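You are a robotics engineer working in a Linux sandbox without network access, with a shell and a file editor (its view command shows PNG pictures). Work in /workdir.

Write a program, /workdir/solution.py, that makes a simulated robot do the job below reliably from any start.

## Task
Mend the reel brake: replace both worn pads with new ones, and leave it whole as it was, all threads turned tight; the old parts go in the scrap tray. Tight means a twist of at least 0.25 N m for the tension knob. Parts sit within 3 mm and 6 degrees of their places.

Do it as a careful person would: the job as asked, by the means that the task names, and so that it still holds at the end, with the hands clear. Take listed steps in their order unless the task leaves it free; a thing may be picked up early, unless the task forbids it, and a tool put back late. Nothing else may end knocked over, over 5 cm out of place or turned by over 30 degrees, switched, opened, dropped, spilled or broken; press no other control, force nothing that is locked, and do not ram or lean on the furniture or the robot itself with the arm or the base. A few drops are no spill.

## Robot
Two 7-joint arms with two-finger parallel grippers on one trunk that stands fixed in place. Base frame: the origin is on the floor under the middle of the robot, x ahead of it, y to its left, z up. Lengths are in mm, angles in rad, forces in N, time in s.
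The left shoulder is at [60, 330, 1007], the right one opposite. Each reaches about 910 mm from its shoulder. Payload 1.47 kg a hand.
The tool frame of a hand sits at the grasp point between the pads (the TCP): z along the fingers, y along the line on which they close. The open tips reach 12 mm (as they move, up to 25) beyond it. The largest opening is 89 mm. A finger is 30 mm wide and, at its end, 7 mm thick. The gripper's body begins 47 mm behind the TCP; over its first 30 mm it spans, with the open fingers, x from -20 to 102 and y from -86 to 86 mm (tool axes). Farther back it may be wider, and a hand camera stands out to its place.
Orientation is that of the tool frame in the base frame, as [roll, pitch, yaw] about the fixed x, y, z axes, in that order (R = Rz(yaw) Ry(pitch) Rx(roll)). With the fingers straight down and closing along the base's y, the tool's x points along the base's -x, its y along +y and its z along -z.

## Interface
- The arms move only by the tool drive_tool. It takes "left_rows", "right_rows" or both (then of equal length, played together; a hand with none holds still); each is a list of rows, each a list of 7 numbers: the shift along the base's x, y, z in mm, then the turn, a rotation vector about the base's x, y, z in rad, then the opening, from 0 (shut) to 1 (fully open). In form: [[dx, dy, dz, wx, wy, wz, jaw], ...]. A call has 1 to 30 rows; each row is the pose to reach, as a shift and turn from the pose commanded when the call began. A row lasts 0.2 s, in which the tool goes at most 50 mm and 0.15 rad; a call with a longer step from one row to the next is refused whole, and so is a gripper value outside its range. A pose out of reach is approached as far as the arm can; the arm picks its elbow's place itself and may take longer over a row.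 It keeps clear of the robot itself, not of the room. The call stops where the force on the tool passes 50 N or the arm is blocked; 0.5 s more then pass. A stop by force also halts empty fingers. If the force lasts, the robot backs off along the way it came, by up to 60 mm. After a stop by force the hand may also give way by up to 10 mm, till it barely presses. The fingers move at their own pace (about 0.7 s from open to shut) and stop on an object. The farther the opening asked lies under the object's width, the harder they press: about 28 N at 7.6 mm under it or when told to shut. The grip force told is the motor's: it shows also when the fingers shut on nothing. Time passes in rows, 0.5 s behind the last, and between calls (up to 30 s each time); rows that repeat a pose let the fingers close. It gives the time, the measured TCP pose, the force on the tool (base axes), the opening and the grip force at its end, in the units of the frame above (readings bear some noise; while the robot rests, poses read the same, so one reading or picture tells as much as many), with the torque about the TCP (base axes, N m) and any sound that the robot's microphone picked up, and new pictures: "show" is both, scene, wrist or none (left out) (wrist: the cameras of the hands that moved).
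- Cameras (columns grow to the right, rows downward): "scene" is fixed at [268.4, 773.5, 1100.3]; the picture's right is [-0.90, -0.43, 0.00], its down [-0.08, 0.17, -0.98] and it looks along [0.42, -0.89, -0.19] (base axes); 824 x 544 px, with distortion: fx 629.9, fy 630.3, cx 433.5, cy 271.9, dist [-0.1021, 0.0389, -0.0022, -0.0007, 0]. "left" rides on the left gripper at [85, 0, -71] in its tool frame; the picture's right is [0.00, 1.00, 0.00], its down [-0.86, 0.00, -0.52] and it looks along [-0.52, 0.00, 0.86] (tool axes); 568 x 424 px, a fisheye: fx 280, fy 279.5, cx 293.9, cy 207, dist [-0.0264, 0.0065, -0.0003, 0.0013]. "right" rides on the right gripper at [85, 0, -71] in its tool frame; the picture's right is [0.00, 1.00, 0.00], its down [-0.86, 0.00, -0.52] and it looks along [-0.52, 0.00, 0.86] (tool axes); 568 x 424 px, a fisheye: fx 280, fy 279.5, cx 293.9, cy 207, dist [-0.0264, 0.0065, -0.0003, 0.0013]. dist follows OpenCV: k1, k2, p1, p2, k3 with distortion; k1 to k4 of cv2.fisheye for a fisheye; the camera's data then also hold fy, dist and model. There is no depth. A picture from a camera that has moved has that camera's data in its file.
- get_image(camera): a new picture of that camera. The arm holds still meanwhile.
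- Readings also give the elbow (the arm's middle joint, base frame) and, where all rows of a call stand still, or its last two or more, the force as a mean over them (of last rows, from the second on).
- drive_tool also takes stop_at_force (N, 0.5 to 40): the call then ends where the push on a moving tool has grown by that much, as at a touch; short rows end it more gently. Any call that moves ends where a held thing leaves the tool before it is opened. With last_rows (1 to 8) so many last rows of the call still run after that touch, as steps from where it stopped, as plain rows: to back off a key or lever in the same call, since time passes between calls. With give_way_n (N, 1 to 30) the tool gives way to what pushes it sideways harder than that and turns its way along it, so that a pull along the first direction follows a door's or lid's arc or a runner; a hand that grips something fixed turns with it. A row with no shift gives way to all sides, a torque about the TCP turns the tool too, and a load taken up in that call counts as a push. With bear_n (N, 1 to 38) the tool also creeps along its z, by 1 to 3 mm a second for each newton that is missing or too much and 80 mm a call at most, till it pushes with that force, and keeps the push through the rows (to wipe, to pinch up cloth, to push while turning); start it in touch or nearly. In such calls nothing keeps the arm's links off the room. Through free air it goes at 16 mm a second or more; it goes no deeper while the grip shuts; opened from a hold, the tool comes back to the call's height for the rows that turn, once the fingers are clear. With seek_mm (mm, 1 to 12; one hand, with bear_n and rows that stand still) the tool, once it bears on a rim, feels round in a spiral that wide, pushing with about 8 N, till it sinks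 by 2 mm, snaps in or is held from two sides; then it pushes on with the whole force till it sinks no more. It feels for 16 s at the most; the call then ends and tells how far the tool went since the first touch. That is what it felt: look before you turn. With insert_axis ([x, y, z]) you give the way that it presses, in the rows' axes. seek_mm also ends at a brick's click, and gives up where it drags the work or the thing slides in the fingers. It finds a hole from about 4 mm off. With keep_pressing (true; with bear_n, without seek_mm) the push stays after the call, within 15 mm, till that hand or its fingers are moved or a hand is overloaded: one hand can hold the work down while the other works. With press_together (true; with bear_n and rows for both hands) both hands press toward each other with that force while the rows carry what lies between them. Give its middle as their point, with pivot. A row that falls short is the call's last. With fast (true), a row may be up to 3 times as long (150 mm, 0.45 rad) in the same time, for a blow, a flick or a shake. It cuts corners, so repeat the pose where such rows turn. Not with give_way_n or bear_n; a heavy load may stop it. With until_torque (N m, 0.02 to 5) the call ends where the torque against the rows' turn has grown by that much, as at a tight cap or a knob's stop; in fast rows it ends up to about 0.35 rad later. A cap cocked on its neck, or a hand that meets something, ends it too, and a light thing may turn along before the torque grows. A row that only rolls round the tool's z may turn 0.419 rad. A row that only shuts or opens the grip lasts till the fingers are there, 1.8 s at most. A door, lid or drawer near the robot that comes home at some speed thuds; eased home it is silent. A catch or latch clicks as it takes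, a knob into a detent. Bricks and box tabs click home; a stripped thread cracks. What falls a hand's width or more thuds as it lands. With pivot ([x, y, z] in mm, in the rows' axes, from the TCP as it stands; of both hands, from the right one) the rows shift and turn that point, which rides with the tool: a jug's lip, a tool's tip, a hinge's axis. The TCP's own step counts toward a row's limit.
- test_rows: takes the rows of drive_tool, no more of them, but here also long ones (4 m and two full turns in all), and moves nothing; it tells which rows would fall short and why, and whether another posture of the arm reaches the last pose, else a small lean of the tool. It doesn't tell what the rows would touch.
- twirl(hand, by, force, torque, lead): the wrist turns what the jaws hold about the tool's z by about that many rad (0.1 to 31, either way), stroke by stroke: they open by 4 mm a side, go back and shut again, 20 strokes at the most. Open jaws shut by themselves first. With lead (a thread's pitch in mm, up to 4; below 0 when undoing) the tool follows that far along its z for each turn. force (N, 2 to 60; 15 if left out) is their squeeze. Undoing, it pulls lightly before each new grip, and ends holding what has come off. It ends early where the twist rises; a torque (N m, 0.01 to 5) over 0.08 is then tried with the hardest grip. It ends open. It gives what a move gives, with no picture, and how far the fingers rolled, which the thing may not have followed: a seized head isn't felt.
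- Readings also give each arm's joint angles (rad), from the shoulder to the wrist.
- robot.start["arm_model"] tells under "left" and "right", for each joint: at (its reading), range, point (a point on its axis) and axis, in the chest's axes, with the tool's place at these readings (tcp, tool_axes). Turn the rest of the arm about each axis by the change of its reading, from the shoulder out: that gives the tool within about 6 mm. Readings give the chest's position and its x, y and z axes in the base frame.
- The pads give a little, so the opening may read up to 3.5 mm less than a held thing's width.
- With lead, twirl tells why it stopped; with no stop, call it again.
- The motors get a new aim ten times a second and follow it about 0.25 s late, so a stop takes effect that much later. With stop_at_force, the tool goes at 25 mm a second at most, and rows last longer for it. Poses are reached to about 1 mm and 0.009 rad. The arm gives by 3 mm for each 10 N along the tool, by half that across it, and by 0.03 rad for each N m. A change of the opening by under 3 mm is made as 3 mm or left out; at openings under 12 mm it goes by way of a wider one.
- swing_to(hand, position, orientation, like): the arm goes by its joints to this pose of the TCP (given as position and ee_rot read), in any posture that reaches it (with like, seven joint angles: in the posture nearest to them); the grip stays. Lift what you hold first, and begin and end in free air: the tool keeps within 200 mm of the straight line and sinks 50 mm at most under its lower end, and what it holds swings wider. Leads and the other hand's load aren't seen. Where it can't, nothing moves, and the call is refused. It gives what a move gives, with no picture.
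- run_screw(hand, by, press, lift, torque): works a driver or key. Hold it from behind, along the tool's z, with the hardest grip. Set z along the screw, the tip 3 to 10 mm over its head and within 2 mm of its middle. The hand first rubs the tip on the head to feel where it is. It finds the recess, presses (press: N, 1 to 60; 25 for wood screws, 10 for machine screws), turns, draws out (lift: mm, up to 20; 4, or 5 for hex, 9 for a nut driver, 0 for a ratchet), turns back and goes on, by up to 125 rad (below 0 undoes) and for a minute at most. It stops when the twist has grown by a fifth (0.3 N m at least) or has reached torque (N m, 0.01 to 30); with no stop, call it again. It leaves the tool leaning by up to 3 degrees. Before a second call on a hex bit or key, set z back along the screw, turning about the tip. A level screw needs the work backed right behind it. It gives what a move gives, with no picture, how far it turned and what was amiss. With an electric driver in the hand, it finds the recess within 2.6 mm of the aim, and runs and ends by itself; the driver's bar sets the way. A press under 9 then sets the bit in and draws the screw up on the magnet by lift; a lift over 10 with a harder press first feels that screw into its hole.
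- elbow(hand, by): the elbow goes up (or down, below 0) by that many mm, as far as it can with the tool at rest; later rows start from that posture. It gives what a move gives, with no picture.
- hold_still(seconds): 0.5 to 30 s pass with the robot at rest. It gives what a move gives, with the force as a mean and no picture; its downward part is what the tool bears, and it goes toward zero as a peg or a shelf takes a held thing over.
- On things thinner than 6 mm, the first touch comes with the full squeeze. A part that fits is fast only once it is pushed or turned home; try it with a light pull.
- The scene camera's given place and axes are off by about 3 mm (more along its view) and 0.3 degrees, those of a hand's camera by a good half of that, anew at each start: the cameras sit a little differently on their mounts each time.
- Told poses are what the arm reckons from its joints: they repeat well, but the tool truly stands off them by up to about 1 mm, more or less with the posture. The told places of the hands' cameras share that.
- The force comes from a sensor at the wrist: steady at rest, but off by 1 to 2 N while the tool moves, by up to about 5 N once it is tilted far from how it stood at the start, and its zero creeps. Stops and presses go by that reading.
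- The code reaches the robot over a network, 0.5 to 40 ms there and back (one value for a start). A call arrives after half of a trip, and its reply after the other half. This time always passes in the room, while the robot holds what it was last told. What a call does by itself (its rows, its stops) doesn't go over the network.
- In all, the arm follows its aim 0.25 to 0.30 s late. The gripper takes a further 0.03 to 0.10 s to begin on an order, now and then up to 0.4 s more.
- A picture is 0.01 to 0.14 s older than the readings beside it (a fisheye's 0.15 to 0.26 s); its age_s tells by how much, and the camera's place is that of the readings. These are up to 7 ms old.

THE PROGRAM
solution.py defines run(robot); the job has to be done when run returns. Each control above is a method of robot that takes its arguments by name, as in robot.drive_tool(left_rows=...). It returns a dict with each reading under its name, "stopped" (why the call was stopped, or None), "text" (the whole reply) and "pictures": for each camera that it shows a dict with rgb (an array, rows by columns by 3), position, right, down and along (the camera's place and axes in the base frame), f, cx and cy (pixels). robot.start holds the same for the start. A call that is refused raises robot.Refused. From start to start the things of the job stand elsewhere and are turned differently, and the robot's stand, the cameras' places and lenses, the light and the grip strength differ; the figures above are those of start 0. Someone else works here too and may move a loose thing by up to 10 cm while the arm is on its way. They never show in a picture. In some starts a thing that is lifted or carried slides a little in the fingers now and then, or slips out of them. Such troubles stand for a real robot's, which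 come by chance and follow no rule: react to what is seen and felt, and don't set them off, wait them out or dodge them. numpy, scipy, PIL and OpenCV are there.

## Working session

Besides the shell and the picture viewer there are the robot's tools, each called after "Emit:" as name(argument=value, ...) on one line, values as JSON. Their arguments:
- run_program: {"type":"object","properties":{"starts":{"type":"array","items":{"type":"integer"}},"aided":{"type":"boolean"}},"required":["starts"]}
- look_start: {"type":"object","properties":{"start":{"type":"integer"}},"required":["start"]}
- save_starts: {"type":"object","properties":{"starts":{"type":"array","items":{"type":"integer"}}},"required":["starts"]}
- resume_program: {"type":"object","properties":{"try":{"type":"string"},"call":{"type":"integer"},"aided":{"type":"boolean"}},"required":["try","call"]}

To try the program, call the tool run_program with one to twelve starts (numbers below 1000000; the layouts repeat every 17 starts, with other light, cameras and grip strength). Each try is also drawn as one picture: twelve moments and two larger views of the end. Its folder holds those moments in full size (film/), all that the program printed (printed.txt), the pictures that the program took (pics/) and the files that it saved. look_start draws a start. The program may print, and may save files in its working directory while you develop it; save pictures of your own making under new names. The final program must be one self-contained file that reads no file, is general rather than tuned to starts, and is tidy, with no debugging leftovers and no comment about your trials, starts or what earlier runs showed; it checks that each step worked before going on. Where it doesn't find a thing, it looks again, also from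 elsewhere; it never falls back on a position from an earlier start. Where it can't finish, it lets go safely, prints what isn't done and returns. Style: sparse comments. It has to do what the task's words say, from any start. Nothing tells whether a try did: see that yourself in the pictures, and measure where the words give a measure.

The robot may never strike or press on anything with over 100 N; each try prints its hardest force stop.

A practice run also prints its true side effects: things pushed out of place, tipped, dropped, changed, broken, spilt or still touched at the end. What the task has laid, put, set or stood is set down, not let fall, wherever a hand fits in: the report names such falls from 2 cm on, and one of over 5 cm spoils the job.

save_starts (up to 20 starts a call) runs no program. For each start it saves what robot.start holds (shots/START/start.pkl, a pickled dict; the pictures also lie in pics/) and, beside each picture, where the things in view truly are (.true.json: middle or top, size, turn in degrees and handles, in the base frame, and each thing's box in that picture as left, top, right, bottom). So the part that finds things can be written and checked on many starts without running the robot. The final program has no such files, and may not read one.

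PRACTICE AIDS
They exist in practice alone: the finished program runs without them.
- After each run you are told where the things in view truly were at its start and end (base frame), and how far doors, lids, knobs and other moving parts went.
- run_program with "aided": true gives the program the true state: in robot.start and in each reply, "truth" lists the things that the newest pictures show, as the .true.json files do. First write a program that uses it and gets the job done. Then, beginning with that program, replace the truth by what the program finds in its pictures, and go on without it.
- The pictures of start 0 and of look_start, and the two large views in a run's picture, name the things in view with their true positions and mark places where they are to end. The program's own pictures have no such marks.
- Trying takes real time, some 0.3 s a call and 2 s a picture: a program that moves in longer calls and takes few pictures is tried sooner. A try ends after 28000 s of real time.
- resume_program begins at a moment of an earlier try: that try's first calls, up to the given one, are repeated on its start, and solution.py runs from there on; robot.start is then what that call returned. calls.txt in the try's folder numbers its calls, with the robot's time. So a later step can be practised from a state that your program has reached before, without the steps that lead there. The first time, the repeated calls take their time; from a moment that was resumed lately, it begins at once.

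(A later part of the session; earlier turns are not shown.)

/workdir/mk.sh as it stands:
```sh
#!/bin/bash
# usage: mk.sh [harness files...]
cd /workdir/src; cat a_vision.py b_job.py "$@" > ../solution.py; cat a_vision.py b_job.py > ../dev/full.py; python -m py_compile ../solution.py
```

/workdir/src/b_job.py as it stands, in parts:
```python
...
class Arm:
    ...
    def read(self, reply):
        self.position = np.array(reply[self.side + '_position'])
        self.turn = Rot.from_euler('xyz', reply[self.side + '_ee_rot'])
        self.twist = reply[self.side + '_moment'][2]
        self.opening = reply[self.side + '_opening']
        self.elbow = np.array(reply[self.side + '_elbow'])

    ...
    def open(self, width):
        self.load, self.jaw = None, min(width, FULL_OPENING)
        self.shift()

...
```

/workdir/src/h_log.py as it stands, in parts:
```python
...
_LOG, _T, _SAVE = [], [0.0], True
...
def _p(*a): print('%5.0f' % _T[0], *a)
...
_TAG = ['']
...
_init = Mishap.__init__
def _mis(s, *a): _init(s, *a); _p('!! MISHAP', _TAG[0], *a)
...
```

```bash
cd /workdir && sed -n 325,350p src/b_job.py; cat src/h_log.py
```

```text
            else:
                raise Mishap('the brake could not be measured')
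            arm.spindle = base[:2]
            arm.views += views
            for view in arm.views:
                view.remount(arm.mount)
        self.lay_out(base, pads)
        tray = find_slab(self.right.views, TRAY)
        self.tray = self.tray if tray is None else tray

    def lay_out(self, base, pads):
        for arm in self.arms:
            arm.spindle = base[:2] if arm.spindle is None else arm.spindle
        tops = FLANGE + np.cumsum([kind.height for kind in STACK])
        self.parts = [Part(kind, [*base[:2], top - kind.height / 2], 'spindle') for kind, top in zip(STACK, tops)]
        self.parts += [Part(NEW_PAD, pad, 'loose') for pad in pads]
        rest = np.concatenate([drum(24, BENCH, REST_TOP) + [*pad[:2], 0] for pad in pads])
        bolts = [drum(7, 0, BASE.height + 5) + [x, y, 0] for x, y in product((-47, 47), repeat=2)]
        plate = box(np.negative(BASE.half), np.add(BASE.half, UP * BASE.height))
        self.fixtures = [rest] + [on_bench(solid, base) for solid in (plate, *bolts)]
        self.inland, self.backdrop = map_bench(self.left.views + self.right.views, self.solids())
        self.wall = GRID[self.inland > 0][:, 1].min() + 15  # a wall runs along the bench's right end

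    def find_tray(self):
        self.use(self.right)
        views = []


# ======== dev harness
import pickle as _pk, functools as _ft, traceback as _tb
np.set_printoptions(precision=1, suppress=True, linewidth=200)
_LOG, _T, _SAVE = [], [0.0], True
def _wrap(owner, name, after=None, before=None):
    f = owner[name] if isinstance(owner, dict) else getattr(owner, name)
    @_ft.wraps(f)
    def g(*a, **k):
        if before: before(*a, **k)
        r = f(*a, **k)
        if after: after(r, *a, **k)
        return r
    if isinstance(owner, dict): owner[name] = g
    else: setattr(owner, name, g)
def _p(*a): print('%5.0f' % _T[0], *a)
def _read(r, s, reply):
    _T[0] = reply['time']; s.reply = reply
    s.f = np.array(reply[s.side + '_force']); s.m = np.array(reply[s.side + '_moment']); s.q = np.array(reply[s.side + '_joint angles'])
    extra = [l for l in reply['text'].split('\n') if 'sound' in l or 'heard' in l or 'short' in l]
    if extra: _p('!! TEXT', extra)
_wrap(Arm, 'read', _read)
_TAG = ['']
def _view(r, s, reply):
    if _SAVE: _LOG.append(dict(tag=_TAG[0], side=s.side, pic=reply['pictures'][s.side], truth=reply.get('truth'), p=s.position, R=s.turn.as_matrix(), opening=s.opening, t=_T[0], mount=s.mount.copy()))
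    s.truth = reply.get('truth') or []
_wrap(Arm, 'view', _view)
def _play(r, s, poses, **k):
    e = s.position - s.aim[0]
    if np.linalg.norm(e) > 3.5 or np.linalg.norm(s.f) > 15: _p('!! off', _TAG[0], s.side, s.pose, 'e', e, 'f', s.f, k)
    if _TAG[0] in _VERBOSE and (k or len(poses) > 5): _p('   ', s.pose, 'e', e, 'f', s.f, 'm', np.round(s.m * 100), 'o', s.opening, k, r)
_VERBOSE = ('screw_down','twist_tight')
_wrap(Arm, 'play', _play)
_init = Mishap.__init__
def _mis(s, *a): _init(s, *a); _p('!! MISHAP', _TAG[0], *a)
Mishap.__init__ = _mis
def _true(arm, part):
    nm = {'new pad': 'brake pad'}.get(part.kind.name, part.kind.name)
    c = [t for t in arm.truth if t['name'] == nm]
    if not c: return ''
    t = min(c, key=lambda t: np.linalg.norm(t['centre'] - part.pose[:3]))
    return 'err %s tilt %s' % (part.pose[:3] - t['centre'], t['tilt'])
for _n in ('survey', 'find_tray', 'search', 'pick_up', 'take_off', 'park', 'scrap', 'put_on', 'unscrew', 'screw_down', 'twist_tight', 'recover', 'withdraw'):
    _wrap(Job, _n, before=lambda s, *a, _n=_n: _TAG.__setitem__(0, _n))
_wrap(Job, 'confirm', lambda r, s, part: _p('  confirm', part.kind.name, part.pose[:3], 'moved %.1f q %.2f' % (r, _Q[0]), _true(s.arm, part)))
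_Q = [0]
_wrap(globals(), 'fit_part', lambda r, *a: _Q.__setitem__(0, r[1]))
_wrap(globals(), 'calibrate', lambda r, v, b: _p('calib', len(v), r[0], r[1][:2], '%.2f' % r[2]))
_wrap(globals(), 'find_pose', lambda r, v, k, near: _p('  find_pose', len(v), near, None if r is None else (r[:3], np.degrees(r[3:]))))
_wrap(Job, 'survey', lambda r, s: _p('tray', s.tray * [1, 1, 57.3], 'wall', s.wall, 'pads', [p.pose[:2] for p in s.parts[7:]]))
_wrap(Job, 'find_tray', lambda r, s: _p('  tray', s.tray * [1, 1, 57.3]))
_wrap(Job, 'search', lambda r, s, part: _p('  found', part.place, _true(s.arm, part)))
_wrap(Job, 'measure_knob', lambda r, s, part, yaw: _p('  knob', part.pose[2].round(1), np.degrees(part.pose[5]).round(1), _true(s.arm, part)))
def _rel(a): return np.degrees(a.sign * (a.skewed(a.pose, 0) - a.pose[3])).round()
_wrap(Job, 'close_on', lambda r, s, part, pose, grip: _p('  grip', s.arm.side[0], part.kind.name, 'o', s.arm.opening, 'rel', _rel(s.arm), 'tilt', pose[4], 'level %.2f' % grip.level, 'f', s.arm.f))
_wrap(Job, 'put_on', lambda r, s, part: _p('  on', part.kind.name, 'touches', _TOUCH), lambda s, part: _TOUCH.clear())
_TOUCH = []
_wrap(Arm, 'play', lambda r, s, poses, **k: r and _TAG[0] == 'put_on' and _TOUCH.append(round(float((s.position + s.turn.apply(s.grip.centre))[2] - s.load.kind.height / 2), 1)))
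_wrap(Job, 'twist_tight', lambda r, s: _p('  tight', r, s.arm.twist, s.arm.pose))
def _swivel(s):
    line = unit(s.position + s.turn.apply([0, 0, -247]) - s.shoulder); b = s.elbow - s.shoulder
    side = unit(np.cross(UP, line)); return np.degrees(np.arctan2(s.sign * (b @ side), b @ np.cross(line, side))).round()
_SW = {}
def _el(r, s, *a, **k):
    w, old = _swivel(s), _SW.get(s.side, 0); _SW[s.side] = w
    if abs(w - old) > 12 or s.sign * s.elbow[1] > 420: _p('   elbow', _TAG[0], s.side, old, '->', w, s.elbow, s.pose, 'q', np.degrees(s.q).round())
_wrap(Arm, 'play', _el); _wrap(Arm, 'raise_elbow', lambda r, s: (_TAG.append(_TAG[0]), _TAG.__setitem__(0, 'RAISED'), _el(r, s), _TAG.__setitem__(0, _TAG.pop())))
_run = run
def run(robot):
    try: _run(robot)
    except Exception: print('!! CRASH', _tb.format_exc()[-900:])
    finally:
        _p('end')
        if _SAVE: _pk.dump(_LOG, open('log.pkl', 'wb'))
```

```bash
cd /workdir && for r in 015_start0 015_start6 015_start8; do echo == $r; grep -c . runs/$r/printed.txt; grep -E '!!|RAISED|MISHAP|Stopped|Not done|mended' runs/$r/printed.txt | head -30; done; ls runs/015_start0
```

```text
== 015_start0
113
   10    elbow RAISED left -29.0 -> -12.0 [ -61.9  322.1 1277.9] [ 323.5  220.1 1170.2   -0.9    0. ] q [  2. -34.  13. 113.   7. 100. 141.]
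The brake is mended.
== 015_start6
115
   40    elbow RAISED left 39.0 -> 19.0 [ 286.9  230.1 1171. ] [630.8 -22.9 935.6  -5.8   0. ] q [  19.   47.   25.   56.  -18.   80. -112.]
The brake is mended.
== 015_start8
86
  404 !! MISHAP put_on it does not go down on its seat
The brake is mended.
calls.txt
film
film.png
log.pkl
pics
printed.txt
solution.py
```

```bash
cd /workdir && cut -c1-210 runs/015_start8/printed.txt
```

```text
    1    elbow survey left 0 -> 48.0 [  18.8  524.2 1229. ] [ 340.3  313.4 1150.    -6.3    0. ] q [  70.  -50.  -34.  116.  -26.  107. -142.]
    4    elbow survey left 48.0 -> -14.0 [ -63.1  274.  1272. ] [ 340.3  313.4 1150.    -0.9    0. ] q [-19. -37.  14. 118.   8.  98. 121.]
   36    elbow survey right 8.0 -> 21.0 [ 249.  -238.9 1218.1] [528.8  81.6 935.6   6.    0. ] q [  18.   36.   34.   78.  -20.   72. -109.]
   37 calib 4 [-1.2  0.   1.3 -2.7 -1.3  0.1] [529.5  81.1] 0.79
   41    elbow survey right 21.0 -> 5.0 [ 167.1 -295.9 1283.1] [519.3 -79.  935.6   4.5   0. ] q [  7.  12.  23. 108.  -6.  60. -44.]
   67 calib 4 [-0.  -0.8  3.   1.9 -1.8 -1.9] [529.1  80.1] 0.85
   67 tray [417.7 -94.8 -33.8] wall -479.0 pads [array([442., 304.]), array([358., 262.])]
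   80   knob 886.1 29.8 err [-0.9  0.1  0.1] tilt 0
   85   grip l tension knob o 44.0 rel 302.0 tilt 0.0 level 0.00 f [ 2.6 -1.   0. ]
   89    elbow unscrew left 19.0 -> 4.0 [ 181.1  284.  1275. ] [529.1  80.1 901.4  -1.5   0. ] q [ 15.  16.  14. 109.  -5.  56. 123.]
   94    elbow unscrew left 4.0 -> 18.0 [ 209.   332.1 1264.9] [529.1  80.1 901.4  -5.7   0. ] q [ -17.   22.   50.  108.  -20.   58. -106.]
   98    elbow unscrew left 18.0 -> 5.0 [ 181.9  286.1 1275. ] [529.1  80.1 902.6  -1.5   0. ] q [ 14.  16.  16. 108.  -5.  56. 123.]
  102    elbow unscrew left 5.0 -> 19.0 [ 208.9  333.  1264.9] [529.1  80.1 902.6  -5.7   0. ] q [ -17.   23.   50.  108.  -20.   58. -106.]
  107    elbow unscrew left 19.0 -> 4.0 [ 181.1  284.1 1274.9] [529.1  80.1 903.7  -1.5   0. ] q [ 16.  16.  14. 108.  -4.  57. 123.]
  111    elbow unscrew left 4.0 -> 18.0 [ 207.   330.  1266.1] [529.1  80.1 903.7  -5.7   0. ] q [ -16.   22.   49.  108.  -19.   58. -107.]
  116    elbow unscrew left 18.0 -> 5.0 [ 181.   286.  1275.1] [529.1  80.1 904.9  -1.5   0. ] q [ 13.  16.  16. 108.  -6.  57. 124.]
  121    elbow unscrew left 5.0 -> 18.0 [ 207.   329.9 1265.9] [529.1  80.1 904.9  -5.7   0. ] q [ -15.   22.   49.  108.  -19.   59. -107.]
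  126    elbow unscrew left 18.0 -> 5.0 [ 180.9  286.3 1275. ] [529.1  80.1 906.1  -1.5   0. ] q [ 14.  16.  16. 108.  -5.  57. 124.]
  131    elbow unscrew left 5.0 -> 18.0 [ 207.1  329.  1265.9] [529.1  80.1 906.1  -5.7   0. ] q [ -15.   22.   48.  107.  -19.   59. -107.]
  135    elbow unscrew left 18.0 -> 5.0 [ 180.   287.1 1276.1] [529.1  80.1 907.2  -1.5   0. ] q [ 13.  16.  16. 108.  -5.  57. 124.]
  144    elbow unscrew left 17.0 -> 4.0 [ 178.   283.1 1276.1] [529.1  80.1 908.4  -1.5   0. ] q [ 16.  15.  13. 108.  -4.  57. 123.]
  188   confirm tension knob [597.8 237.5 751. ] moved 0.5 q 0.75 err [-1.2 -0.5  0. ] tilt 0
  195   grip l spring collar o 37.1 rel 50.0 tilt 0.63 level 0.63 f [ 1.6 -0.5  0.3]
  209   confirm spring collar [599.4 361.9 744.5] moved 1.4 q 0.68 err [-0.6 -0.1  0.5] tilt 0
  219   grip l coil spring o 27.5 rel 50.0 tilt 0.63 level 0.63 f [ 1.5 -0.4 -0.4]
  231   confirm coil spring [367.   96.4 756. ] moved 1.9 q 0.77 err [-1.  -1.6  0. ] tilt 0
  240   grip l pressure plate o 48.8 rel 50.0 tilt 0.63 level 0.63 f [ 4.  -0.1  0.2]
  256   confirm pressure plate [717.9 365.7 745. ] moved 0.4 q 0.82 err [-0.1 -0.3  0. ] tilt 0
  271   grip r worn pad o 56.0 rel 50.0 tilt 0.63 level 0.63 f [ 0.4 -1.5  1.2]
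  284   confirm worn pad [388.5 -75.9 747. ] moved 1.0 q 0.67 err [-0.5  1.1  0. ] tilt 0
  290   tray [419.8 -86.6 -33.9]
  302   grip l brake disc o 48.8 rel 50.0 tilt 0.63 level 0.63 f [4.1 0.  1.9]
  318   confirm brake disc [517.2 451.9 747. ] moved 0.8 q 0.49 err [ 0.2 -0.1  0. ] tilt 0
  334   grip r worn pad o 56.0 rel 50.0 tilt 0.63 level 0.63 f [ 0.3 -2.1 -1.1]
  348   confirm worn pad [ 448.5 -105.1  747. ] moved 0.6 q 0.66 err [-0.5  1.9  0. ] tilt 0
  352   tray [414.5 -93.8 -34.6]
  359   confirm new pad [361.4 258.9 755. ] moved 4.6 q 0.72 err [-0.6 -1.1  0. ] tilt 0
  365   grip l new pad o 56.0 rel 50.0 tilt 0.63 level 0.63 f [ 1.3 -0.2 -0.4]
  404 !! MISHAP put_on it does not go down on its seat
  417   confirm new pad [669.7 291.8 743. ] moved 1.7 q 0.87 err [-0.3 -1.2  0. ] tilt 0
  420   confirm new pad [669.7 292.2 743. ] moved 0.4 q 0.87 err [-0.3 -0.8  0. ] tilt 0
  427   grip l new pad o 56.0 rel 80.0 tilt 0.63 level 0.63 f [ 1.3 -0.2  0. ]
  440   on new pad touches [797.9]
  447   confirm brake disc [517.3 451.8 747. ] moved 0.1 q 0.53 err [ 0.3 -0.2  0. ] tilt 0
  454   grip l brake disc o 48.3 rel 50.0 tilt 0.63 level 0.63 f [ 0.8 -0.1 -0.4]
  469   on brake disc touches [803.1]
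  474   confirm new pad [444.6 302.4 755. ] moved 3.1 q 0.81 err [-0.4 -0.6  0. ] tilt 0
  479   grip l new pad o 55.2 rel 50.0 tilt 0.63 level 0.63 f [ 0.3 -0.3  2.6]
  492   on new pad touches [817.8]
  499    elbow pick_up left -2.0 -> -15.0 [ 267.8  330.  1219.8] [715.7 367.9 853.9  -0.8   0.6] q [  4.  34. -18.  97.  61.  46.  81.]
  500   confirm pressure plate [717.5 365.7 745. ] moved 0.3 q 0.80 err [-0.5 -0.3  0. ] tilt 0
  506   grip l pressure plate o 48.3 rel 50.0 tilt 0.63 level 0.63 f [0.9 0.4 0. ]
  512    elbow put_on left -16.0 -> -2.0 [ 127.1  305.8 1295.8] [528.4  83.1 938.5  -1.4   0.6] q [ 24.   4.  -5. 125.  49.  43.  86.]
  528   on pressure plate touches [854.3, 849.4, 835.2, 823.5]
  533   confirm coil spring [367.   96.7 756. ] moved 0.3 q 0.78 err [-1.  -1.3  0. ] tilt 0
  539   grip l coil spring o 27.5 rel 51.0 tilt 0.63 level 0.63 f [2.1 0.1 0. ]
  550   on coil spring touches [834.1]
  555   confirm spring collar [599.6 361.7 744.5] moved 0.3 q 0.66 err [-0.4 -0.3  0.5] tilt 0
  562   grip l spring collar o 36.8 rel 50.0 tilt 0.63 level 0.63 f [ 1.2 -0.2 -0.3]
  573   on spring collar touches [866.5]
  578   confirm tension knob [597.8 237.4 751. ] moved 0.1 q 0.78 err [-1.2 -0.6  0. ] tilt 0
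  584   grip l tension knob o 44.0 rel 110.0 tilt 0.0 level 0.00 f [0.3 0.5 0.1]
  595     [529.1  80.1 910.2  -5.7   0. ] e [ 1.   0.  -0.1] f [ 3.2  0.8 -0.7] m [-2. 14.  4.] o 44.0 {'until_torque': 0.45} False
  600     [529.1  80.1 910.2  -1.5   0. ] e [-0.6 -0.4 -0.5] f [ 0.5  0.1 -0.4] m [-1. 10.  0.] o 65.9 {} False
  606     [529.1  80.1 909.   -5.7   0. ] e [ 0.  -0.5  0.1] f [ 0.7 -0.4 -0.1] m [-2. 14.  2.] o 44.0 {'until_torque': 0.45} False
  610     [529.1  80.1 909.   -1.5   0. ] e [0.4 0.7 0.3] f [0.2 0.3 0.1] m [-2.  6. -1.] o 65.9 {} False
  616     [529.1  80.1 907.8  -5.7   0. ] e [1.2 0.1 0.6] f [1.2 3.3 2.2] m [ 2. 10.  3.] o 44.0 {'until_torque': 0.45} False
  621     [529.1  80.1 907.8  -1.5   0. ] e [ 0.4 -0.7  0.2] f [0.8 0.7 0.3] m [-10.  14.  -2.] o 65.9 {} False
  627     [529.1  80.1 906.7  -5.7   0. ] e [-0.1 -0.5  0.3] f [ 2.7 -1.5  2. ] m [-1. 18.  3.] o 44.0 {'until_torque': 0.45} False
  631     [529.1  80.1 906.7  -1.5   0. ] e [-0.5  0.  -0.1] f [ 0.5  0.3 -0.6] m [-4. 10. -2.] o 65.9 {} False
  636     [529.1  80.1 905.5  -5.7   0. ] e [ 0.3 -0.1  0. ] f [2.9 0.1 1.9] m [0. 9. 1.] o 44.0 {'until_torque': 0.45} False
  641     [529.1  80.1 905.5  -1.5   0. ] e [-0.5  0.6 -0.4] f [ 0.3  0.  -0.1] m [ 2.  8. -1.] o 65.9 {} False
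  646     [529.1  80.1 904.3  -5.7   0. ] e [1.3 0.2 0.3] f [ 3.1  1.5 -0.2] m [2. 9. 3.] o 44.5 {'until_torque': 0.45} False
  651     [529.1  80.1 904.3  -1.5   0. ] e [ 0.1 -0.6  0.2] f [ 0.7  0.  -0.3] m [ 1. 13. -1.] o 65.9 {} False
  656     [529.1  80.1 903.2  -5.7   0. ] e [ 0.7 -0.2  0.5] f [2.7 1.5 3. ] m [-10.   9.   2.] o 44.5 {'until_torque': 0.45} False
  661     [529.1  80.1 903.2  -1.5   0. ] e [-0.4 -0.7 -0.1] f [ 0.5  0.5 -0.5] m [-7. 10. -1.] o 65.9 {} False
  666     [529.1  80.1 902.   -5.7   0. ] e [1.1 0.2 0.3] f [ 3.3  0.9 -0.3] m [29. 26.  2.] o 44.5 {'until_torque': 0.45} False
  671     [529.1  80.1 902.   -1.5   0. ] e [-0.2 -0.8  0. ] f [ 0.2  0.3 -0.5] m [-2.  8. -1.] o 65.9 {} False
  676     [529.1  80.1 900.8  -5.7   0. ] e [0. 0. 0.] f [-0.4  2.2  2.3] m [ 27.  10. -12.] o 44.0 {'until_torque': 0.45} True
  683   tight True 0.55 [529.1  80.1 900.8  -5.8   0. ]
  689     [529.1  80.1 945.6  -3.6   0. ] e [ 0.5 -0.4  0.1] f [ 0.2  0.4 -0.2] m [-5.  6. -1.] o 65.3 {} False
  695     [529.1  80.1 945.6  -1.5   0. ] e [-0.1  0.1  0.1] f [0.3 0.3 0. ] m [-4.  7. -2.] o 65.3 {} False
  696   knob 886.4 -29.0 err [-0.9  0.1  0.4] tilt 0
  697   on tension knob touches [886.1]
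The brake is mended.
  701 end
```

```bash
cd /workdir && head -3 runs/015_start8/calls.txt | cut -c1-300; awk '{ if ($0 ~ /^ *[0-9]/) print }' runs/015_start8/calls.txt | grep -n -E ' (3[6-9][0-9]|40[0-9]|41[0-9])\.[0-9] ' | cut -c1-260 | head -80
```

```text
1 0.8 s drive_tool
2 4.2 s drive_tool
3 4.9 s drive_tool
220:220 360.6 s drive_tool
221:221 361.4 s drive_tool
222:222 363.0 s drive_tool
223:223 364.7 s drive_tool
224:224 364.8 s test_rows
225:225 365.7 s drive_tool
226:226 369.7 s drive_tool
227:227 370.4 s drive_tool
228:228 371.2 s drive_tool
229:229 374.0 s drive_tool
230:230 374.8 s drive_tool
231:231 375.5 s drive_tool
232:232 377.6 s drive_tool
233:233 378.3 s drive_tool
234:234 379.1 s drive_tool
235:235 379.8 s drive_tool
236:236 381.2 s drive_tool
237:237 382.1 s drive_tool
238:238 382.8 s drive_tool
239:239 383.8 s hold_still
240:240 384.6 s drive_tool
241:241 385.5 s drive_tool
242:242 386.3 s drive_tool
243:243 387.0 s drive_tool
244:244 388.0 s hold_still
245:245 388.8 s drive_tool
246:246 389.9 s drive_tool
247:247 390.6 s drive_tool
248:248 391.4 s drive_tool
249:249 392.4 s hold_still
250:250 393.2 s drive_tool
251:251 394.2 s drive_tool
252:252 394.9 s drive_tool
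253:253 395.7 s drive_tool
254:254 396.7 s hold_still
255:255 397.5 s drive_tool
256:256 398.5 s drive_tool
257:257 399.2 s drive_tool
258:258 400.0 s drive_tool
259:259 401.0 s hold_still
260:260 401.7 s drive_tool
261:261 403.0 s drive_tool
262:262 403.8 s drive_tool
263:263 407.3 s drive_tool
264:264 407.4 s test_rows
265:265 411.2 s drive_tool
266:266 413.8 s drive_tool
267:267 414.7 s drive_tool
268:268 415.8 s drive_tool
269:269 416.8 s hold_still
270:270 416.9 s get_image
271:271 417.9 s drive_tool
272:272 417.9 s test_rows
273:273 418.6 s drive_tool
274:274 419.6 s hold_still
275:275 419.6 s get_image
```

```bash
cd /workdir && python - <<'E'
import re
s=open('src/h_log.py').read()
s=s.replace("_VERBOSE = ('screw_down','twist_tight')","_VERBOSE = ()")
s=s.replace("def _mis(s, *a): _init(s, *a); _p('!! MISHAP', _TAG[0], *a)","def _mis(s, *a): _init(s, *a); _p('!! MISHAP', _TAG[0], *a, _TOUCH if _TAG[0] == 'put_on' else '')")
s=s.replace("_TOUCH.append(round(float((s.position + s.turn.apply(s.grip.centre))[2] - s.load.kind.height / 2), 1))","_TOUCH.append('%.1f%s' % ((s.position + s.turn.apply(s.grip.centre))[2] - s.load.kind.height / 2, s.f.round().astype(int)))")
s=s.replace("if abs(w - old) > 12 or s.sign * s.elbow[1] > 420:","if abs(w - old) > 25 and _TAG[0] != 'survey' or s.side == 'right' and s.elbow[1] < -420 and _T[0] > 8:")
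open('src/h_log.py','w').write(s)
E
./mk.sh h_log.py
```

```text
(no output)
```

Emit:
run_program(starts=[1,2,3,4,7,8,9,11,12,14,15,16], aided=true)

```text
start 1: the program ran to its end; ended at 641 s after 404 calls; force stops 0; side effects: none; picture: runs/016_start1/film.png
truly, at the start (base frame, mm): brake pad middle [506.0, 250.0, 755.0], turned -118.0 degrees; brake disc middle [630.0, 30.0, 811.0], turned -90.0 degrees; brake pad middle [588.0, 205.0, 755.0], turned -118.0 degrees; pressure plate middle [630.0, 30.0, 829.0], turned -90.0 degrees; coil spring middle [630.0, 30.0, 850.0], turned -90.0 degrees; spring collar middle [630.0, 30.0, 870.0], turned -90.0 degrees; tension knob middle [630.0, 30.0, 886.0], turned -90.0 degrees; worn pad middle [630.0, 30.0, 801.0], turned -90.0 degrees; worn pad middle [630.0, 30.0, 821.0], turned -90.0 degrees; scrap tray top [519.0, -201.0, 744.0], turned -63.0 degrees
truly, at the end (base frame, mm): brake pad middle [630.0, 30.0, 801.0], turned -135.0 degrees; brake disc middle [630.0, 30.0, 811.0], turned -91.0 degrees; brake pad middle [630.0, 30.0, 821.0], turned -133.0 degrees; pressure plate middle [630.0, 30.0, 829.0], turned -91.0 degrees; coil spring middle [630.0, 31.0, 850.0], turned -91.0 degrees; spring collar middle [630.0, 30.0, 870.0], turned -91.0 degrees; tension knob middle [630.0, 30.0, 886.0], turned 151.0 degrees; worn pad middle [546.0, -185.0, 747.0], turned -125.0 degrees; worn pad middle [486.0, -217.0, 747.0], turned -88.0 degrees; scrap tray top [519.0, -201.0, 744.0], turned -63.0 degrees; scrap tray middle [519.0, -201.0, 755.0], turned -63.0 degrees; pad rest middle [547.0, 228.0, 746.0], turned -118.0 degrees
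. ] q [   8.   41.   31.   73.  -21.   71. -109.]
  534    elbow screw_down left 21.0 -> -8.0 [ 246.2  209.8 1205.8] [630.2  30.  908.4  -1.5   0. ] q [ 35.  38. -12.  74.   8.  69. 116.]
  540    elbow screw_down left -8.0 -> 21.0 [ 283.2  272.  1196. ] [630.2  30.  907.2  -5.7   0. ] q [   8.   42.   30.   72.  -20.   72. -110.]
  544    elbow screw_down left 21.0 -> -8.0 [ 244.8  209.1 1206.1] [630.2  30.  907.2  -1.5   0. ] q [ 36.  38. -12.  74.   8.  69. 116.]
  550    elbow screw_down left -8.0 -> 21.0 [ 282.   271.9 1195.8] [630.2  30.  906.   -5.7   0. ] q [   8.   41.   30.   73.  -20.   71. -110.]
  555    elbow screw_down left 21.0 -> -9.0 [ 247.2  207.1 1203.1] [630.2  30.  906.   -1.5   0. ] q [ 36.  39. -12.  73.   8.  69. 116.]
  560    elbow screw_down left -8.0 -> 21.0 [ 282.1  271.1 1196.1] [630.2  30.  904.9  -5.7   0. ] q [   8.   41.   30.   73.  -20.   71. -110.]
  565    elbow screw_down left 21.0 -> -8.0 [ 245.9  208.  1205. ] [630.2  30.  904.9  -1.5   0. ] q [ 36.  38. -12.  74.   8.  69. 116.]
  571    elbow screw_down left -8.0 -> 21.0 [ 282.   271.1 1195.9] [630.2  30.  903.7  -5.7   0. ] q [   8.   41.   29.   73.  -20.   71. -110.]
  575    elbow screw_down left 20.0 -> -8.0 [ 247.   207.9 1204. ] [630.2  30.  903.7  -1.5   0. ] q [ 36.  39. -12.  74.   9.  69. 115.]
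  581    elbow screw_down left -8.0 -> 20.0 [ 281.8  270.9 1196.9] [630.2  30.  902.5  -5.7   0. ] q [   8.   41.   29.   73.  -20.   70. -110.]
  586    elbow screw_down left 21.0 -> -9.0 [ 246.   207.  1203.9] [630.2  30.  902.5  -1.5   0. ] q [ 36.  39. -13.  74.   8.  68. 116.]
  590    elbow screw_down left -8.0 -> 20.0 [ 282.   271.  1196.9] [630.2  30.  901.4  -5.7   0. ] q [   8.   41.   29.   74.  -20.   70. -109.]
  596    elbow screw_down left 20.0 -> -9.0 [ 246.   207.  1204.1] [630.2  30.  901.4  -1.5   0. ] q [ 37.  39. -13.  74.   9.  68. 116.]
  600    elbow screw_down left -9.0 -> 21.0 [ 283.1  271.1 1195.9] [630.2  30.  900.2  -5.7   0. ] q [   9.   42.   29.   73.  -20.   70. -110.]
  605    elbow screw_down left 20.0 -> -9.0 [ 245.9  207.  1204. ] [630.2  30.  900.2  -1.5   0. ] q [ 36.  39. -13.  74.   9.  68. 116.]
  610    elbow screw_down left -9.0 -> 20.0 [ 281.8  271.  1196. ] [630.2  30.  899.   -5.7   0. ] q [   8.   41.   29.   74.  -20.   70. -109.]
  621   tight True 0.58 [630.2  30.  899.   -5.8   0. ]
  636   knob 886.1 -29.5 err [0.2 0.  0.1] tilt 0
  637   on tension knob touches ['884.3[1 0 0]']
The brake is mended.
  641 end

start 2: the program ran to its end; ended at 651 s after 412 calls; force stops 0; side effects: none; picture: runs/016_start2/film.png
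truly, at the start (base frame, mm): brake pad middle [519.0, 210.0, 755.0], turned -70.0 degrees; brake disc middle [580.0, 30.0, 811.0], turned -90.0 degrees; brake pad middle [607.0, 242.0, 755.0], turned -70.0 degrees; pressure plate middle [580.0, 30.0, 829.0], turned -90.0 degrees; coil spring middle [580.0, 30.0, 850.0], turned -90.0 degrees; spring collar middle [580.0, 30.0, 870.0], turned -90.0 degrees; tension knob middle [580.0, 30.0, 886.0], turned -90.0 degrees; worn pad middle [580.0, 30.0, 801.0], turned -90.0 degrees; worn pad middle [580.0, 30.0, 821.0], turned -90.0 degrees; scrap tray top [667.0, -252.0, 744.0], turned -100.0 degrees
truly, at the end (base frame, mm): brake pad middle [580.0, 30.0, 821.0], turned -85.0 degrees; brake disc middle [580.0, 30.0, 811.0], turned -91.0 degrees; brake pad middle [580.0, 30.0, 801.0], turned -92.0 degrees; pressure plate middle [580.0, 30.0, 829.0], turned -94.0 degrees; coil spring middle [579.0, 31.0, 850.0], turned -91.0 degrees; spring collar middle [580.0, 30.0, 870.0], turned -92.0 degrees; tension knob middle [580.0, 30.0, 886.0], turned -153.0 degrees; worn pad middle [703.0, -254.0, 747.0], turned -57.0 degrees; worn pad middle [632.0, -241.0, 747.0], turned -140.0 degrees; scrap tray top [667.0, -249.0, 744.0], turned -100.0 degrees; pad rest middle [563.0, 226.0, 746.0], turned -70.0 degrees; scrap tray middle [667.0, -249.0, 755.0], turned -100.0 degrees
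r [ 0.8 -0.6  0. ] tilt 0
  248   grip l pressure plate o 49.1 rel 50.0 tilt 0.63 level 0.63 f [ 0.5 -0.2  1.2]
  264   confirm pressure plate [498.4 374.2 745. ] moved 0.4 q 0.85 err [0.4 0.2 0. ] tilt 0
  277   grip r worn pad o 55.6 rel 50.0 tilt 0.63 level 0.63 f [ 0.8  1.1 -0.1]
  292   confirm worn pad [ 634.5 -240.9  747. ] moved 0.8 q 0.64 err [1.5 1.1 0. ] tilt 0
  296   tray [ 670.1 -245.5  -10.8]
  309   grip l brake disc o 49.1 rel 50.0 tilt 0.63 level 0.63 f [0.9 0.  1. ]
  325   confirm brake disc [622.7 405.9 747. ] moved 0.7 q 0.70 err [ 0.7 -0.1  0. ] tilt 0
  340   grip r worn pad o 55.6 rel 50.0 tilt 0.63 level 0.63 f [ 0.4  0.6 -0.4]
  356   confirm worn pad [ 703.6 -251.8  747. ] moved 0.1 q 0.67 err [0.6 2.2 0. ] tilt 0
  360   tray [ 669.6 -243.7  -10.5]
  366   confirm new pad [608.  241.5 755. ] moved 4.0 q 0.77 err [ 1.  -0.5  0. ] tilt 0
  372   grip l new pad o 54.9 rel 50.0 tilt 0.63 level 0.63 f [ 1.1 -0.1  1.1]
  385   on new pad touches ['797.6[1 0 1]']
  392   confirm brake disc [622.8 405.8 747. ] moved 0.1 q 0.67 err [ 0.8 -0.2  0. ] tilt 0
  399   grip l brake disc o 48.9 rel 50.0 tilt 0.63 level 0.63 f [1.  0.1 0.7]
  414   on brake disc touches ['803.5[1 0 1]']
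  418   confirm new pad [519.2 209.3 755. ] moved 3.2 q 0.73 err [ 0.2 -0.7  0. ] tilt 0
  423   grip l new pad o 55.6 rel 50.0 tilt 0.63 level 0.63 f [0.9 0.  1.1]
  435   on new pad touches ['818.0[1 0 2]']
  443   confirm pressure plate [498.1 373.9 745. ] moved 0.4 q 0.83 err [ 0.1 -0.1  0. ] tilt 0
  448   grip l pressure plate o 48.9 rel 50.0 tilt 0.63 level 0.63 f [ 0.  -0.4  3.4]
  465   on pressure plate touches ['846.4[ 2 -1 -1]', '824.8[1 0 2]']
  472   confirm coil spring [730.8 347.3 756. ] moved 0.1 q 0.76 err [ 0.8 -0.7  0. ] tilt 0
  478   grip l coil spring o 27.6 rel 50.0 tilt 0.63 level 0.63 f [ 0.9 -0.1  0.8]
  492   on coil spring touches ['834.4[1 0 2]']
  497   confirm spring collar [706.9 118.2 744.5] moved 0.4 q 0.75 err [ 0.9 -0.8  0.5] tilt 0
  503   grip l spring collar o 37.2 rel 50.0 tilt 0.63 level 0.63 f [ 0.8 -0.2  1. ]
  512   on spring collar touches ['865.8[1 0 1]']
  517   confirm tension knob [420.1  70.6 751. ] moved 0.2 q 0.73 err [ 0.1 -0.4  0. ] tilt 0
  523   grip l tension knob o 43.9 rel 109.0 tilt 0.0 level 0.00 f [-0.1  0.1  0.2]
  631   tight True 0.73 [580.   29.8 900.7  -5.9   0. ]
  645   knob 886.3 -33.4 err [-0.  -0.2  0.3] tilt 0
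  646   on tension knob touches ['886.0[0 0 0]']
The brake is mended.
  651 end

start 3: the program ran to its end; ended at 641 s after 393 calls; force stops 0; side effects: none; picture: runs/016_start3/film.png
truly, at the start (base frame, mm): brake pad middle [563.0, 198.0, 755.0], turned -106.0 degrees; brake disc middle [630.0, 30.0, 811.0], turned -90.0 degrees; brake pad middle [654.0, 172.0, 755.0], turned -106.0 degrees; pressure plate middle [630.0, 30.0, 829.0], turned -90.0 degrees; coil spring middle [630.0, 30.0, 850.0], turned -90.0 degrees; spring collar middle [630.0, 30.0, 870.0], turned -90.0 degrees; tension knob middle [630.0, 30.0, 886.0], turned -90.0 degrees; worn pad middle [630.0, 30.0, 801.0], turned -90.0 degrees; worn pad middle [630.0, 30.0, 821.0], turned -90.0 degrees; scrap tray top [534.0, -250.0, 744.0], turned -75.0 degrees; pad rest middle [608.0, 185.0, 746.0], turned -106.0 degrees
truly, at the end (base frame, mm): brake pad middle [630.0, 30.0, 821.0], turned -121.0 degrees; brake disc middle [630.0, 30.0, 811.0], turned -91.0 degrees; brake pad middle [630.0, 30.0, 801.0], turned -120.0 degrees; pressure plate middle [630.0, 30.0, 829.0], turned -91.0 degrees; coil spring middle [631.0, 31.0, 850.0], turned -91.0 degrees; spring collar middle [630.0, 30.0, 870.0], turned -91.0 degrees; tension knob middle [630.0, 30.0, 886.0], turned 152.0 degrees; worn pad middle [562.0, -241.0, 747.0], turned -65.0 degrees; worn pad middle [502.0, -269.0, 747.0], turned -110.0 degrees; scrap tray top [534.0, -248.0, 744.0], turned -74.0 degrees; scrap tray middle [534.0, -248.0, 755.0], turned -74.0 degrees; pad rest middle [607.0, 184.0, 746.0], turned -105.0 degrees
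0. ] q [   4.   43.   37.   72.  -25.   72. -107.]
  541    elbow screw_down left 26.0 -> -3.0 [ 252.9  220.1 1204.9] [630.5  30.5 909.6  -1.5   0. ] q [ 31.  38.  -4.  73.   3.  69. 119.]
  546    elbow screw_down left -3.0 -> 27.0 [ 289.9  285.  1191. ] [630.5  30.5 908.4  -5.7   0. ] q [   3.   43.   38.   72.  -26.   73. -107.]
  551    elbow screw_down left 27.0 -> -2.0 [ 252.9  222.9 1206. ] [630.5  30.5 908.4  -1.5   0. ] q [ 30.  38.  -3.  73.   2.  69. 119.]
  556    elbow screw_down left -2.0 -> 28.0 [ 290.1  285.9 1189.9] [630.5  30.5 907.2  -5.7   0. ] q [   3.   44.   39.   73.  -27.   72. -106.]
  560    elbow screw_down left 28.0 -> -3.0 [ 251.   220.1 1206.1] [630.5  30.5 907.2  -1.5   0. ] q [ 31.  38.  -5.  74.   3.  69. 119.]
  565    elbow screw_down left -3.0 -> 27.0 [ 290.   283.  1189.8] [630.5  30.5 906.1  -5.7   0. ] q [   4.   44.   37.   72.  -26.   73. -107.]
  570    elbow screw_down left 27.0 -> -3.0 [ 252.9  220.1 1205.9] [630.5  30.5 906.1  -1.5   0. ] q [ 31.  38.  -4.  74.   3.  69. 119.]
  575    elbow screw_down left -3.0 -> 27.0 [ 290.   283.9 1190. ] [630.5  30.5 904.9  -5.7   0. ] q [   3.   44.   38.   72.  -26.   72. -107.]
  579    elbow screw_down left 27.0 -> -2.0 [ 253.1  221.1 1205.1] [630.5  30.5 904.9  -1.5   0. ] q [ 30.  38.  -3.  74.   2.  69. 119.]
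  584    elbow screw_down left -2.0 -> 28.0 [ 290.9  286.  1189.1] [630.5  30.5 903.7  -5.7   0. ] q [   3.   44.   39.   73.  -27.   72. -106.]
  588    elbow screw_down left 28.0 -> -3.0 [ 252.9  218.9 1204.2] [630.5  30.5 903.7  -1.5   0. ] q [ 31.  38.  -5.  73.   3.  69. 119.]
  594    elbow screw_down left -3.0 -> 27.0 [ 290.9  283.8 1189. ] [630.5  30.5 902.6  -5.7   0. ] q [   3.   44.   38.   73.  -26.   72. -107.]
  599    elbow screw_down left 27.0 -> -3.0 [ 253.   220.9 1206. ] [630.5  30.5 902.6  -1.5   0. ] q [ 30.  38.  -4.  74.   3.  68. 118.]
  604    elbow screw_down left -3.0 -> 28.0 [ 290.8  285.  1189.1] [630.5  30.5 901.4  -5.7   0. ] q [   3.   44.   39.   73.  -27.   72. -106.]
  609    elbow screw_down left 28.0 -> -4.0 [ 251.9  218.9 1206.1] [630.5  30.5 901.4  -1.5   0. ] q [ 31.  38.  -5.  74.   3.  68. 118.]
  614    elbow screw_down left -4.0 -> 27.0 [ 290.   283.2 1190.1] [630.5  30.5 900.2  -5.7   0. ] q [   4.   44.   37.   73.  -26.   72. -106.]
  622   tight True 0.58 [630.5  30.5 900.2  -5.8   0. ]
  636   knob 886.3 31.8 err [0.5 0.5 0.3] tilt 0
  637   on tension knob touches ['885.5[0 0 1]']
The brake is mended.
  641 end

start 4: the program ran to its end; ended at 719 s after 467 calls; force stops 0; side effects: none; picture: runs/016_start4/film.png
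truly, at the start (base frame, mm): brake pad middle [446.0, 164.0, 755.0], turned -102.0 degrees; brake disc middle [530.0, 30.0, 811.0], turned -90.0 degrees; brake pad middle [538.0, 144.0, 755.0], turned -102.0 degrees; pressure plate middle [530.0, 30.0, 829.0], turned -90.0 degrees; coil spring middle [530.0, 30.0, 850.0], turned -90.0 degrees; spring collar middle [530.0, 30.0, 870.0], turned -90.0 degrees; tension knob middle [530.0, 30.0, 886.0], turned -90.0 degrees; worn pad middle [530.0, 30.0, 801.0], turned -90.0 degrees; worn pad middle [530.0, 30.0, 821.0], turned -90.0 degrees; scrap tray top [588.0, -303.0, 744.0], turned -81.0 degrees; pad rest middle [492.0, 154.0, 746.0], turned -102.0 degrees
truly, at the end (base frame, mm): brake pad middle [530.0, 30.0, 821.0], turned -106.0 degrees; brake disc middle [530.0, 31.0, 811.0], turned -92.0 degrees; brake pad middle [530.0, 30.0, 801.0], turned -129.0 degrees; pressure plate middle [530.0, 30.0, 829.0], turned -92.0 degrees; coil spring middle [530.0, 31.0, 850.0], turned -91.0 degrees; spring collar middle [530.0, 31.0, 870.0], turned -95.0 degrees; tension knob middle [530.0, 30.0, 886.0], turned -153.0 degrees; worn pad middle [617.0, -298.0, 747.0], turned -78.0 degrees; worn pad middle [551.0, -308.0, 747.0], turned -109.0 degrees; scrap tray top [588.0, -301.0, 744.0], turned -81.0 degrees; scrap tray middle [588.0, -301.0, 755.0], turned -81.0 degrees; pad rest middle [492.0, 154.0, 746.0], turned -102.0 degrees
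sc [739.6 351.6 747. ] moved 1.6 q 0.80 err [ 0.6 -0.4  0. ] tilt 0
  344   grip r worn pad o 56.0 rel 50.0 tilt 0.63 level 0.63 f [ 2.  -0.3  0.6]
  360   confirm worn pad [ 617.4 -297.4  747. ] moved 0.4 q 0.71 err [0.4 0.6 0. ] tilt 0
  364   tray [ 587.5 -301.7    8.7]
  372   confirm new pad [538.2 143.5 755. ] moved 1.8 q 0.82 err [ 0.2 -0.5  0. ] tilt 0
  378   grip l new pad o 56.0 rel 50.0 tilt 0.63 level 0.63 f [1.3 0.  0.4]
  416 !! MISHAP put_on it does not go down on its seat ['843.8[ 2 -1  0]', '815.1[ 2 -1  0]', '817.3[-4  0  1]', '820.3[0 0 1]', '815.6[2 2 1]', '818.0[2 0 0]', '818.9[1 0 0]', '818.5[1 0 0]']
  429   confirm new pad [641.4 155.3 743. ] moved 2.8 q 0.90 err [ 0.4 -0.7  0. ] tilt 0
  432   confirm new pad [641.3 155.6 743. ] moved 0.3 q 0.89 err [ 0.3 -0.4  0. ] tilt 0
  439   grip l new pad o 56.0 rel 35.0 tilt 0.63 level 0.63 f [ 0.7 -0.2  0.1]
  451   on new pad touches ['797.9[ 1 -1  1]']
  459   confirm brake disc [739.4 351.8 747. ] moved 0.3 q 0.78 err [ 0.4 -0.2  0. ] tilt 0
  466   grip l brake disc o 49.2 rel 50.0 tilt 0.63 level 0.63 f [ 0.4  0.  -0.1]
  482   on brake disc touches ['803.3[ 1 -1  0]']
  487   confirm new pad [446.4 163.5 755. ] moved 2.2 q 0.84 err [ 0.4 -0.5  0. ] tilt 0
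  493   grip l new pad o 56.0 rel 50.0 tilt 0.63 level 0.63 f [ 0.8 -0.5  0.5]
  520   on new pad touches ['858.5[ 2 -1  0]', '847.9[1 0 0]', '843.0[-3  0  1]', '845.0[-3  1  0]', '818.3[3 1 0]']
  528   confirm pressure plate [601.2 396.8 745. ] moved 0.1 q 0.86 err [ 0.2 -0.2  0. ] tilt 0
  534   grip l pressure plate o 49.2 rel 50.0 tilt 0.63 level 0.63 f [ 0.5 -0.2  0. ]
  548   on pressure plate touches ['823.7[1 0 0]']
  554   confirm coil spring [369.7   0.7 756. ] moved 0.3 q 0.72 err [-0.3 -0.3  0. ] tilt 0
  559   grip l coil spring o 28.1 rel 50.0 tilt 0.63 level 0.63 f [ 0.6 -0.3  0.8]
  570   on coil spring touches ['834.2[ 1 -1  0]']
  575   confirm spring collar [516.6 311.6 744.5] moved 0.0 q 0.71 err [ 0.6 -0.4  0.5] tilt 0
  581   grip l spring collar o 37.6 rel 50.0 tilt 0.63 level 0.63 f [ 0.5 -0.6  0.2]
  593   on spring collar touches ['866.1[ 1 -1  0]']
  598   confirm tension knob [636.3 278.4 751. ] moved 0.1 q 0.74 err [ 0.3 -0.6  0. ] tilt 0
  604   grip l tension knob o 44.0 rel 109.0 tilt 0.0 level 0.00 f [-0.4 -1.   0.6]
  700   tight True 0.5 [530.1  30.  900.   -5.8   0. ]
  714   knob 886.2 27.3 err [0.1 0.  0.2] tilt 0
  715   on tension knob touches ['885.3[0 0 1]']
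The brake is mended.
  719 end

start 7: the program ran to its end; ended at 650 s after 402 calls; force stops 0; side effects: none; picture: runs/016_start7/film.png
truly, at the start (base frame, mm): brake pad middle [569.0, 146.0, 755.0], turned -89.0 degrees; brake disc middle [580.0, 30.0, 811.0], turned -90.0 degrees; brake pad middle [663.0, 147.0, 755.0], turned -89.0 degrees; pressure plate middle [580.0, 30.0, 829.0], turned -90.0 degrees; coil spring middle [580.0, 30.0, 850.0], turned -90.0 degrees; spring collar middle [580.0, 30.0, 870.0], turned -90.0 degrees; tension knob middle [580.0, 30.0, 886.0], turned -90.0 degrees; worn pad middle [580.0, 30.0, 801.0], turned -90.0 degrees; worn pad middle [580.0, 30.0, 821.0], turned -90.0 degrees; scrap tray top [462.0, -226.0, 744.0], turned -91.0 degrees; scrap tray middle [462.0, -226.0, 755.0], turned -91.0 degrees
truly, at the end (base frame, mm): brake pad middle [580.0, 31.0, 801.0], turned -99.0 degrees; brake disc middle [580.0, 30.0, 811.0], turned -92.0 degrees; brake pad middle [580.0, 31.0, 821.0], turned -124.0 degrees; pressure plate middle [580.0, 30.0, 829.0], turned -92.0 degrees; coil spring middle [581.0, 31.0, 850.0], turned -91.0 degrees; spring collar middle [580.0, 31.0, 870.0], turned -92.0 degrees; tension knob middle [580.0, 30.0, 886.0], turned -150.0 degrees; worn pad middle [497.0, -223.0, 747.0], turned -49.0 degrees; worn pad middle [426.0, -223.0, 747.0], turned -121.0 degrees; scrap tray top [462.0, -225.0, 744.0], turned -91.0 degrees; scrap tray middle [462.0, -225.0, 755.0], turned -91.0 degrees; pad rest middle [615.0, 147.0, 746.0], turned -89.0 degrees
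 247   grip l pressure plate o 49.3 rel 50.0 tilt 0.63 level 0.63 f [ 0.4  0.9 -1.2]
  263   confirm pressure plate [735.7 311.5 745. ] moved 0.6 q 0.88 err [ 0.7 -1.5  0. ] tilt 0
  277   grip r worn pad o 55.7 rel 50.0 tilt 0.63 level 0.63 f [-0.5  0.   0.5]
  291   confirm worn pad [ 426.9 -222.3  747. ] moved 0.9 q 0.67 err [0.9 1.7 0. ] tilt 0
  295   tray [ 461.7 -221.5   -0.8]
  309   grip l brake disc o 49.3 rel 50.0 tilt 0.63 level 0.63 f [ 0.1  0.8 -1.3]
  326   confirm brake disc [530.3 389.1 747. ] moved 1.0 q 0.44 err [0.3 0.1 0. ] tilt 0
  341   grip r worn pad o 55.7 rel 50.0 tilt 0.63 level 0.63 f [-0.4  0.   2.5]
  356   confirm worn pad [ 497.2 -222.3  747. ] moved 1.5 q 0.63 err [0.2 0.7 0. ] tilt 0
  359   tray [ 461.5 -221.1   -0.7]
  367   confirm new pad [569.  145.4 755. ] moved 2.8 q 0.77 err [ 0.  -0.6  0. ] tilt 0
  375   grip l new pad o 54.8 rel 50.0 tilt 0.63 level 0.63 f [ 0.1  1.4 -1.2]
  387   on new pad touches ['798.0[ 0  1 -1]']
  395   confirm brake disc [530.3 388.5 747. ] moved 0.5 q 0.58 err [ 0.3 -0.5  0. ] tilt 0
  400   grip l brake disc o 48.7 rel 50.0 tilt 0.63 level 0.63 f [ 0.5  2.1 -0.7]
  415   on brake disc touches ['803.6[ 0  1 -1]']
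  420   confirm new pad [663.7 146.4 755. ] moved 1.6 q 0.82 err [ 0.7 -0.6  0. ] tilt 0
  426   grip l new pad o 55.1 rel 35.0 tilt 0.63 level 0.63 f [ 0.9  1.8 -1.1]
  443   on new pad touches ['854.3[ 1  1 -2]', '817.4[ 0  1 -1]']
  450   confirm pressure plate [735.8 311.5 745. ] moved 0.1 q 0.81 err [ 0.8 -1.5  0. ] tilt 0
  456   grip l pressure plate o 49.3 rel 50.0 tilt 0.63 level 0.63 f [ 0.4  1.6 -1.1]
  470   on pressure plate touches ['823.5[ 0  1 -1]']
  476   confirm coil spring [420.   67.5 756. ] moved 0.1 q 0.75 err [-0.  -1.5  0. ] tilt 0
  482   grip l coil spring o 27.5 rel 50.0 tilt 0.63 level 0.63 f [ 0.4  1.2 -0.8]
  493   on coil spring touches ['834.2[ 0  1 -1]']
  498   confirm spring collar [616.4 305.7 744.5] moved 0.1 q 0.69 err [ 0.4 -0.3  0.5] tilt 0
  505   grip l spring collar o 37.1 rel 50.0 tilt 0.63 level 0.63 f [ 0.8  1.9 -1.1]
  518   on spring collar touches ['866.6[ 2  0 -1]']
  524   confirm tension knob [466.7 278.1 751. ] moved 0.2 q 0.81 err [ 0.7 -0.9  0. ] tilt 0
  531   grip l tension knob o 44.1 rel 110.0 tilt 0.0 level 0.00 f [ 1.2 -0.2  0.4]
  632   tight True 0.57 [580.3  29.4 900.5  -5.8   0. ]
  645   knob 886.4 -29.6 err [ 0.3 -0.6  0.4] tilt 0
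  646   on tension knob touches ['885.8[1 0 1]']
The brake is mended.
  650 end

start 8: the program ran to its end; ended at 692 s after 448 calls; force stops 0; side effects: none; picture: runs/016_start8/film.png
truly, at the start (base frame, mm): brake pad middle [362.0, 260.0, 755.0], turned -63.0 degrees; brake disc middle [530.0, 80.0, 811.0], turned -90.0 degrees; brake pad middle [445.0, 303.0, 755.0], turned -63.0 degrees; pressure plate middle [530.0, 80.0, 829.0], turned -90.0 degrees; coil spring middle [530.0, 80.0, 850.0], turned -90.0 degrees; spring collar middle [530.0, 80.0, 870.0], turned -90.0 degrees; tension knob middle [530.0, 80.0, 886.0], turned -90.0 degrees; worn pad middle [530.0, 80.0, 801.0], turned -90.0 degrees; worn pad middle [530.0, 80.0, 821.0], turned -90.0 degrees; scrap tray top [418.0, -96.0, 744.0], turned -124.0 degrees; scrap tray middle [418.0, -96.0, 755.0], turned -124.0 degrees; pad rest middle [403.0, 281.0, 746.0], turned -63.0 degrees; reel brake leaflet middle [803.0, 57.0, 873.0], turned -93.0 degrees
truly, at the end (base frame, mm): brake pad middle [530.0, 80.0, 801.0], turned -84.0 degrees; brake disc middle [530.0, 80.0, 811.0], turned -93.0 degrees; brake pad middle [530.0, 80.0, 821.0], turned -90.0 degrees; pressure plate middle [530.0, 80.0, 829.0], turned -93.0 degrees; coil spring middle [530.0, 79.0, 850.0], turned 87.0 degrees; spring collar middle [530.0, 80.0, 870.0], turned -94.0 degrees; tension knob middle [530.0, 80.0, 886.0], turned -148.0 degrees; worn pad middle [448.0, -107.0, 747.0], turned -72.0 degrees; worn pad middle [391.0, -77.0, 747.0], turned -33.0 degrees; scrap tray top [418.0, -95.0, 744.0], turned -124.0 degrees; pad rest middle [403.0, 281.0, 746.0], turned -63.0 degrees; scrap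 tray middle [418.0, -95.0, 755.0], turned -124.0 degrees
4 745. ] moved 0.7 q 0.85 err [-0.3 -0.6  0. ] tilt 0
  306   grip r worn pad o 56.0 rel 50.0 tilt 0.63 level 0.63 f [ 0.4 -1.9 -1. ]
  320   confirm worn pad [390.2 -76.1 747. ] moved 0.8 q 0.65 err [-0.8  0.9  0. ] tilt 0
  324   tray [419.3 -86.4 -33.8]
  337   grip l brake disc o 48.8 rel 50.0 tilt 0.63 level 0.63 f [1.9 0.1 2.6]
  353   confirm brake disc [517.8 449.2 747. ] moved 0.8 q 0.67 err [-0.2 -0.8  0. ] tilt 0
  368   grip r worn pad o 56.0 rel 50.0 tilt 0.63 level 0.63 f [ 0.3 -1.8 -0.9]
  382   confirm worn pad [ 447.3 -105.5  747. ] moved 0.3 q 0.68 err [-0.7  1.5  0. ] tilt 0
  387   tray [414.4 -93.4 -35.5]
  393   confirm new pad [361.4 258.8 755. ] moved 4.6 q 0.76 err [-0.6 -1.2  0. ] tilt 0
  398   grip l new pad o 56.0 rel 50.0 tilt 0.63 level 0.63 f [ 1.2 -0.5 -0.2]
  420   on new pad touches ['873.3[ 2 -1  0]', '869.6[ 2 -1  1]', '866.9[ 0 -2  0]', '797.2[2 0 1]']
  427   confirm brake disc [517.6 449.3 747. ] moved 0.3 q 0.54 err [-0.4 -0.7  0. ] tilt 0
  433   grip l brake disc o 48.3 rel 50.0 tilt 0.63 level 0.63 f [ 1.   0.4 -0.5]
  455   on brake disc touches ['829.2[ 2 -1 -2]', '815.8[ 4 -3 -2]', '806.8[ 0 -2 -3]']
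  461   confirm new pad [444.9 302.2 755. ] moved 3.4 q 0.79 err [-0.1 -0.8  0. ] tilt 0
  467   grip l new pad o 55.2 rel 50.0 tilt 0.63 level 0.63 f [ 1.1  0.2 -0.2]
  479   on new pad touches ['817.1[2 0 0]']
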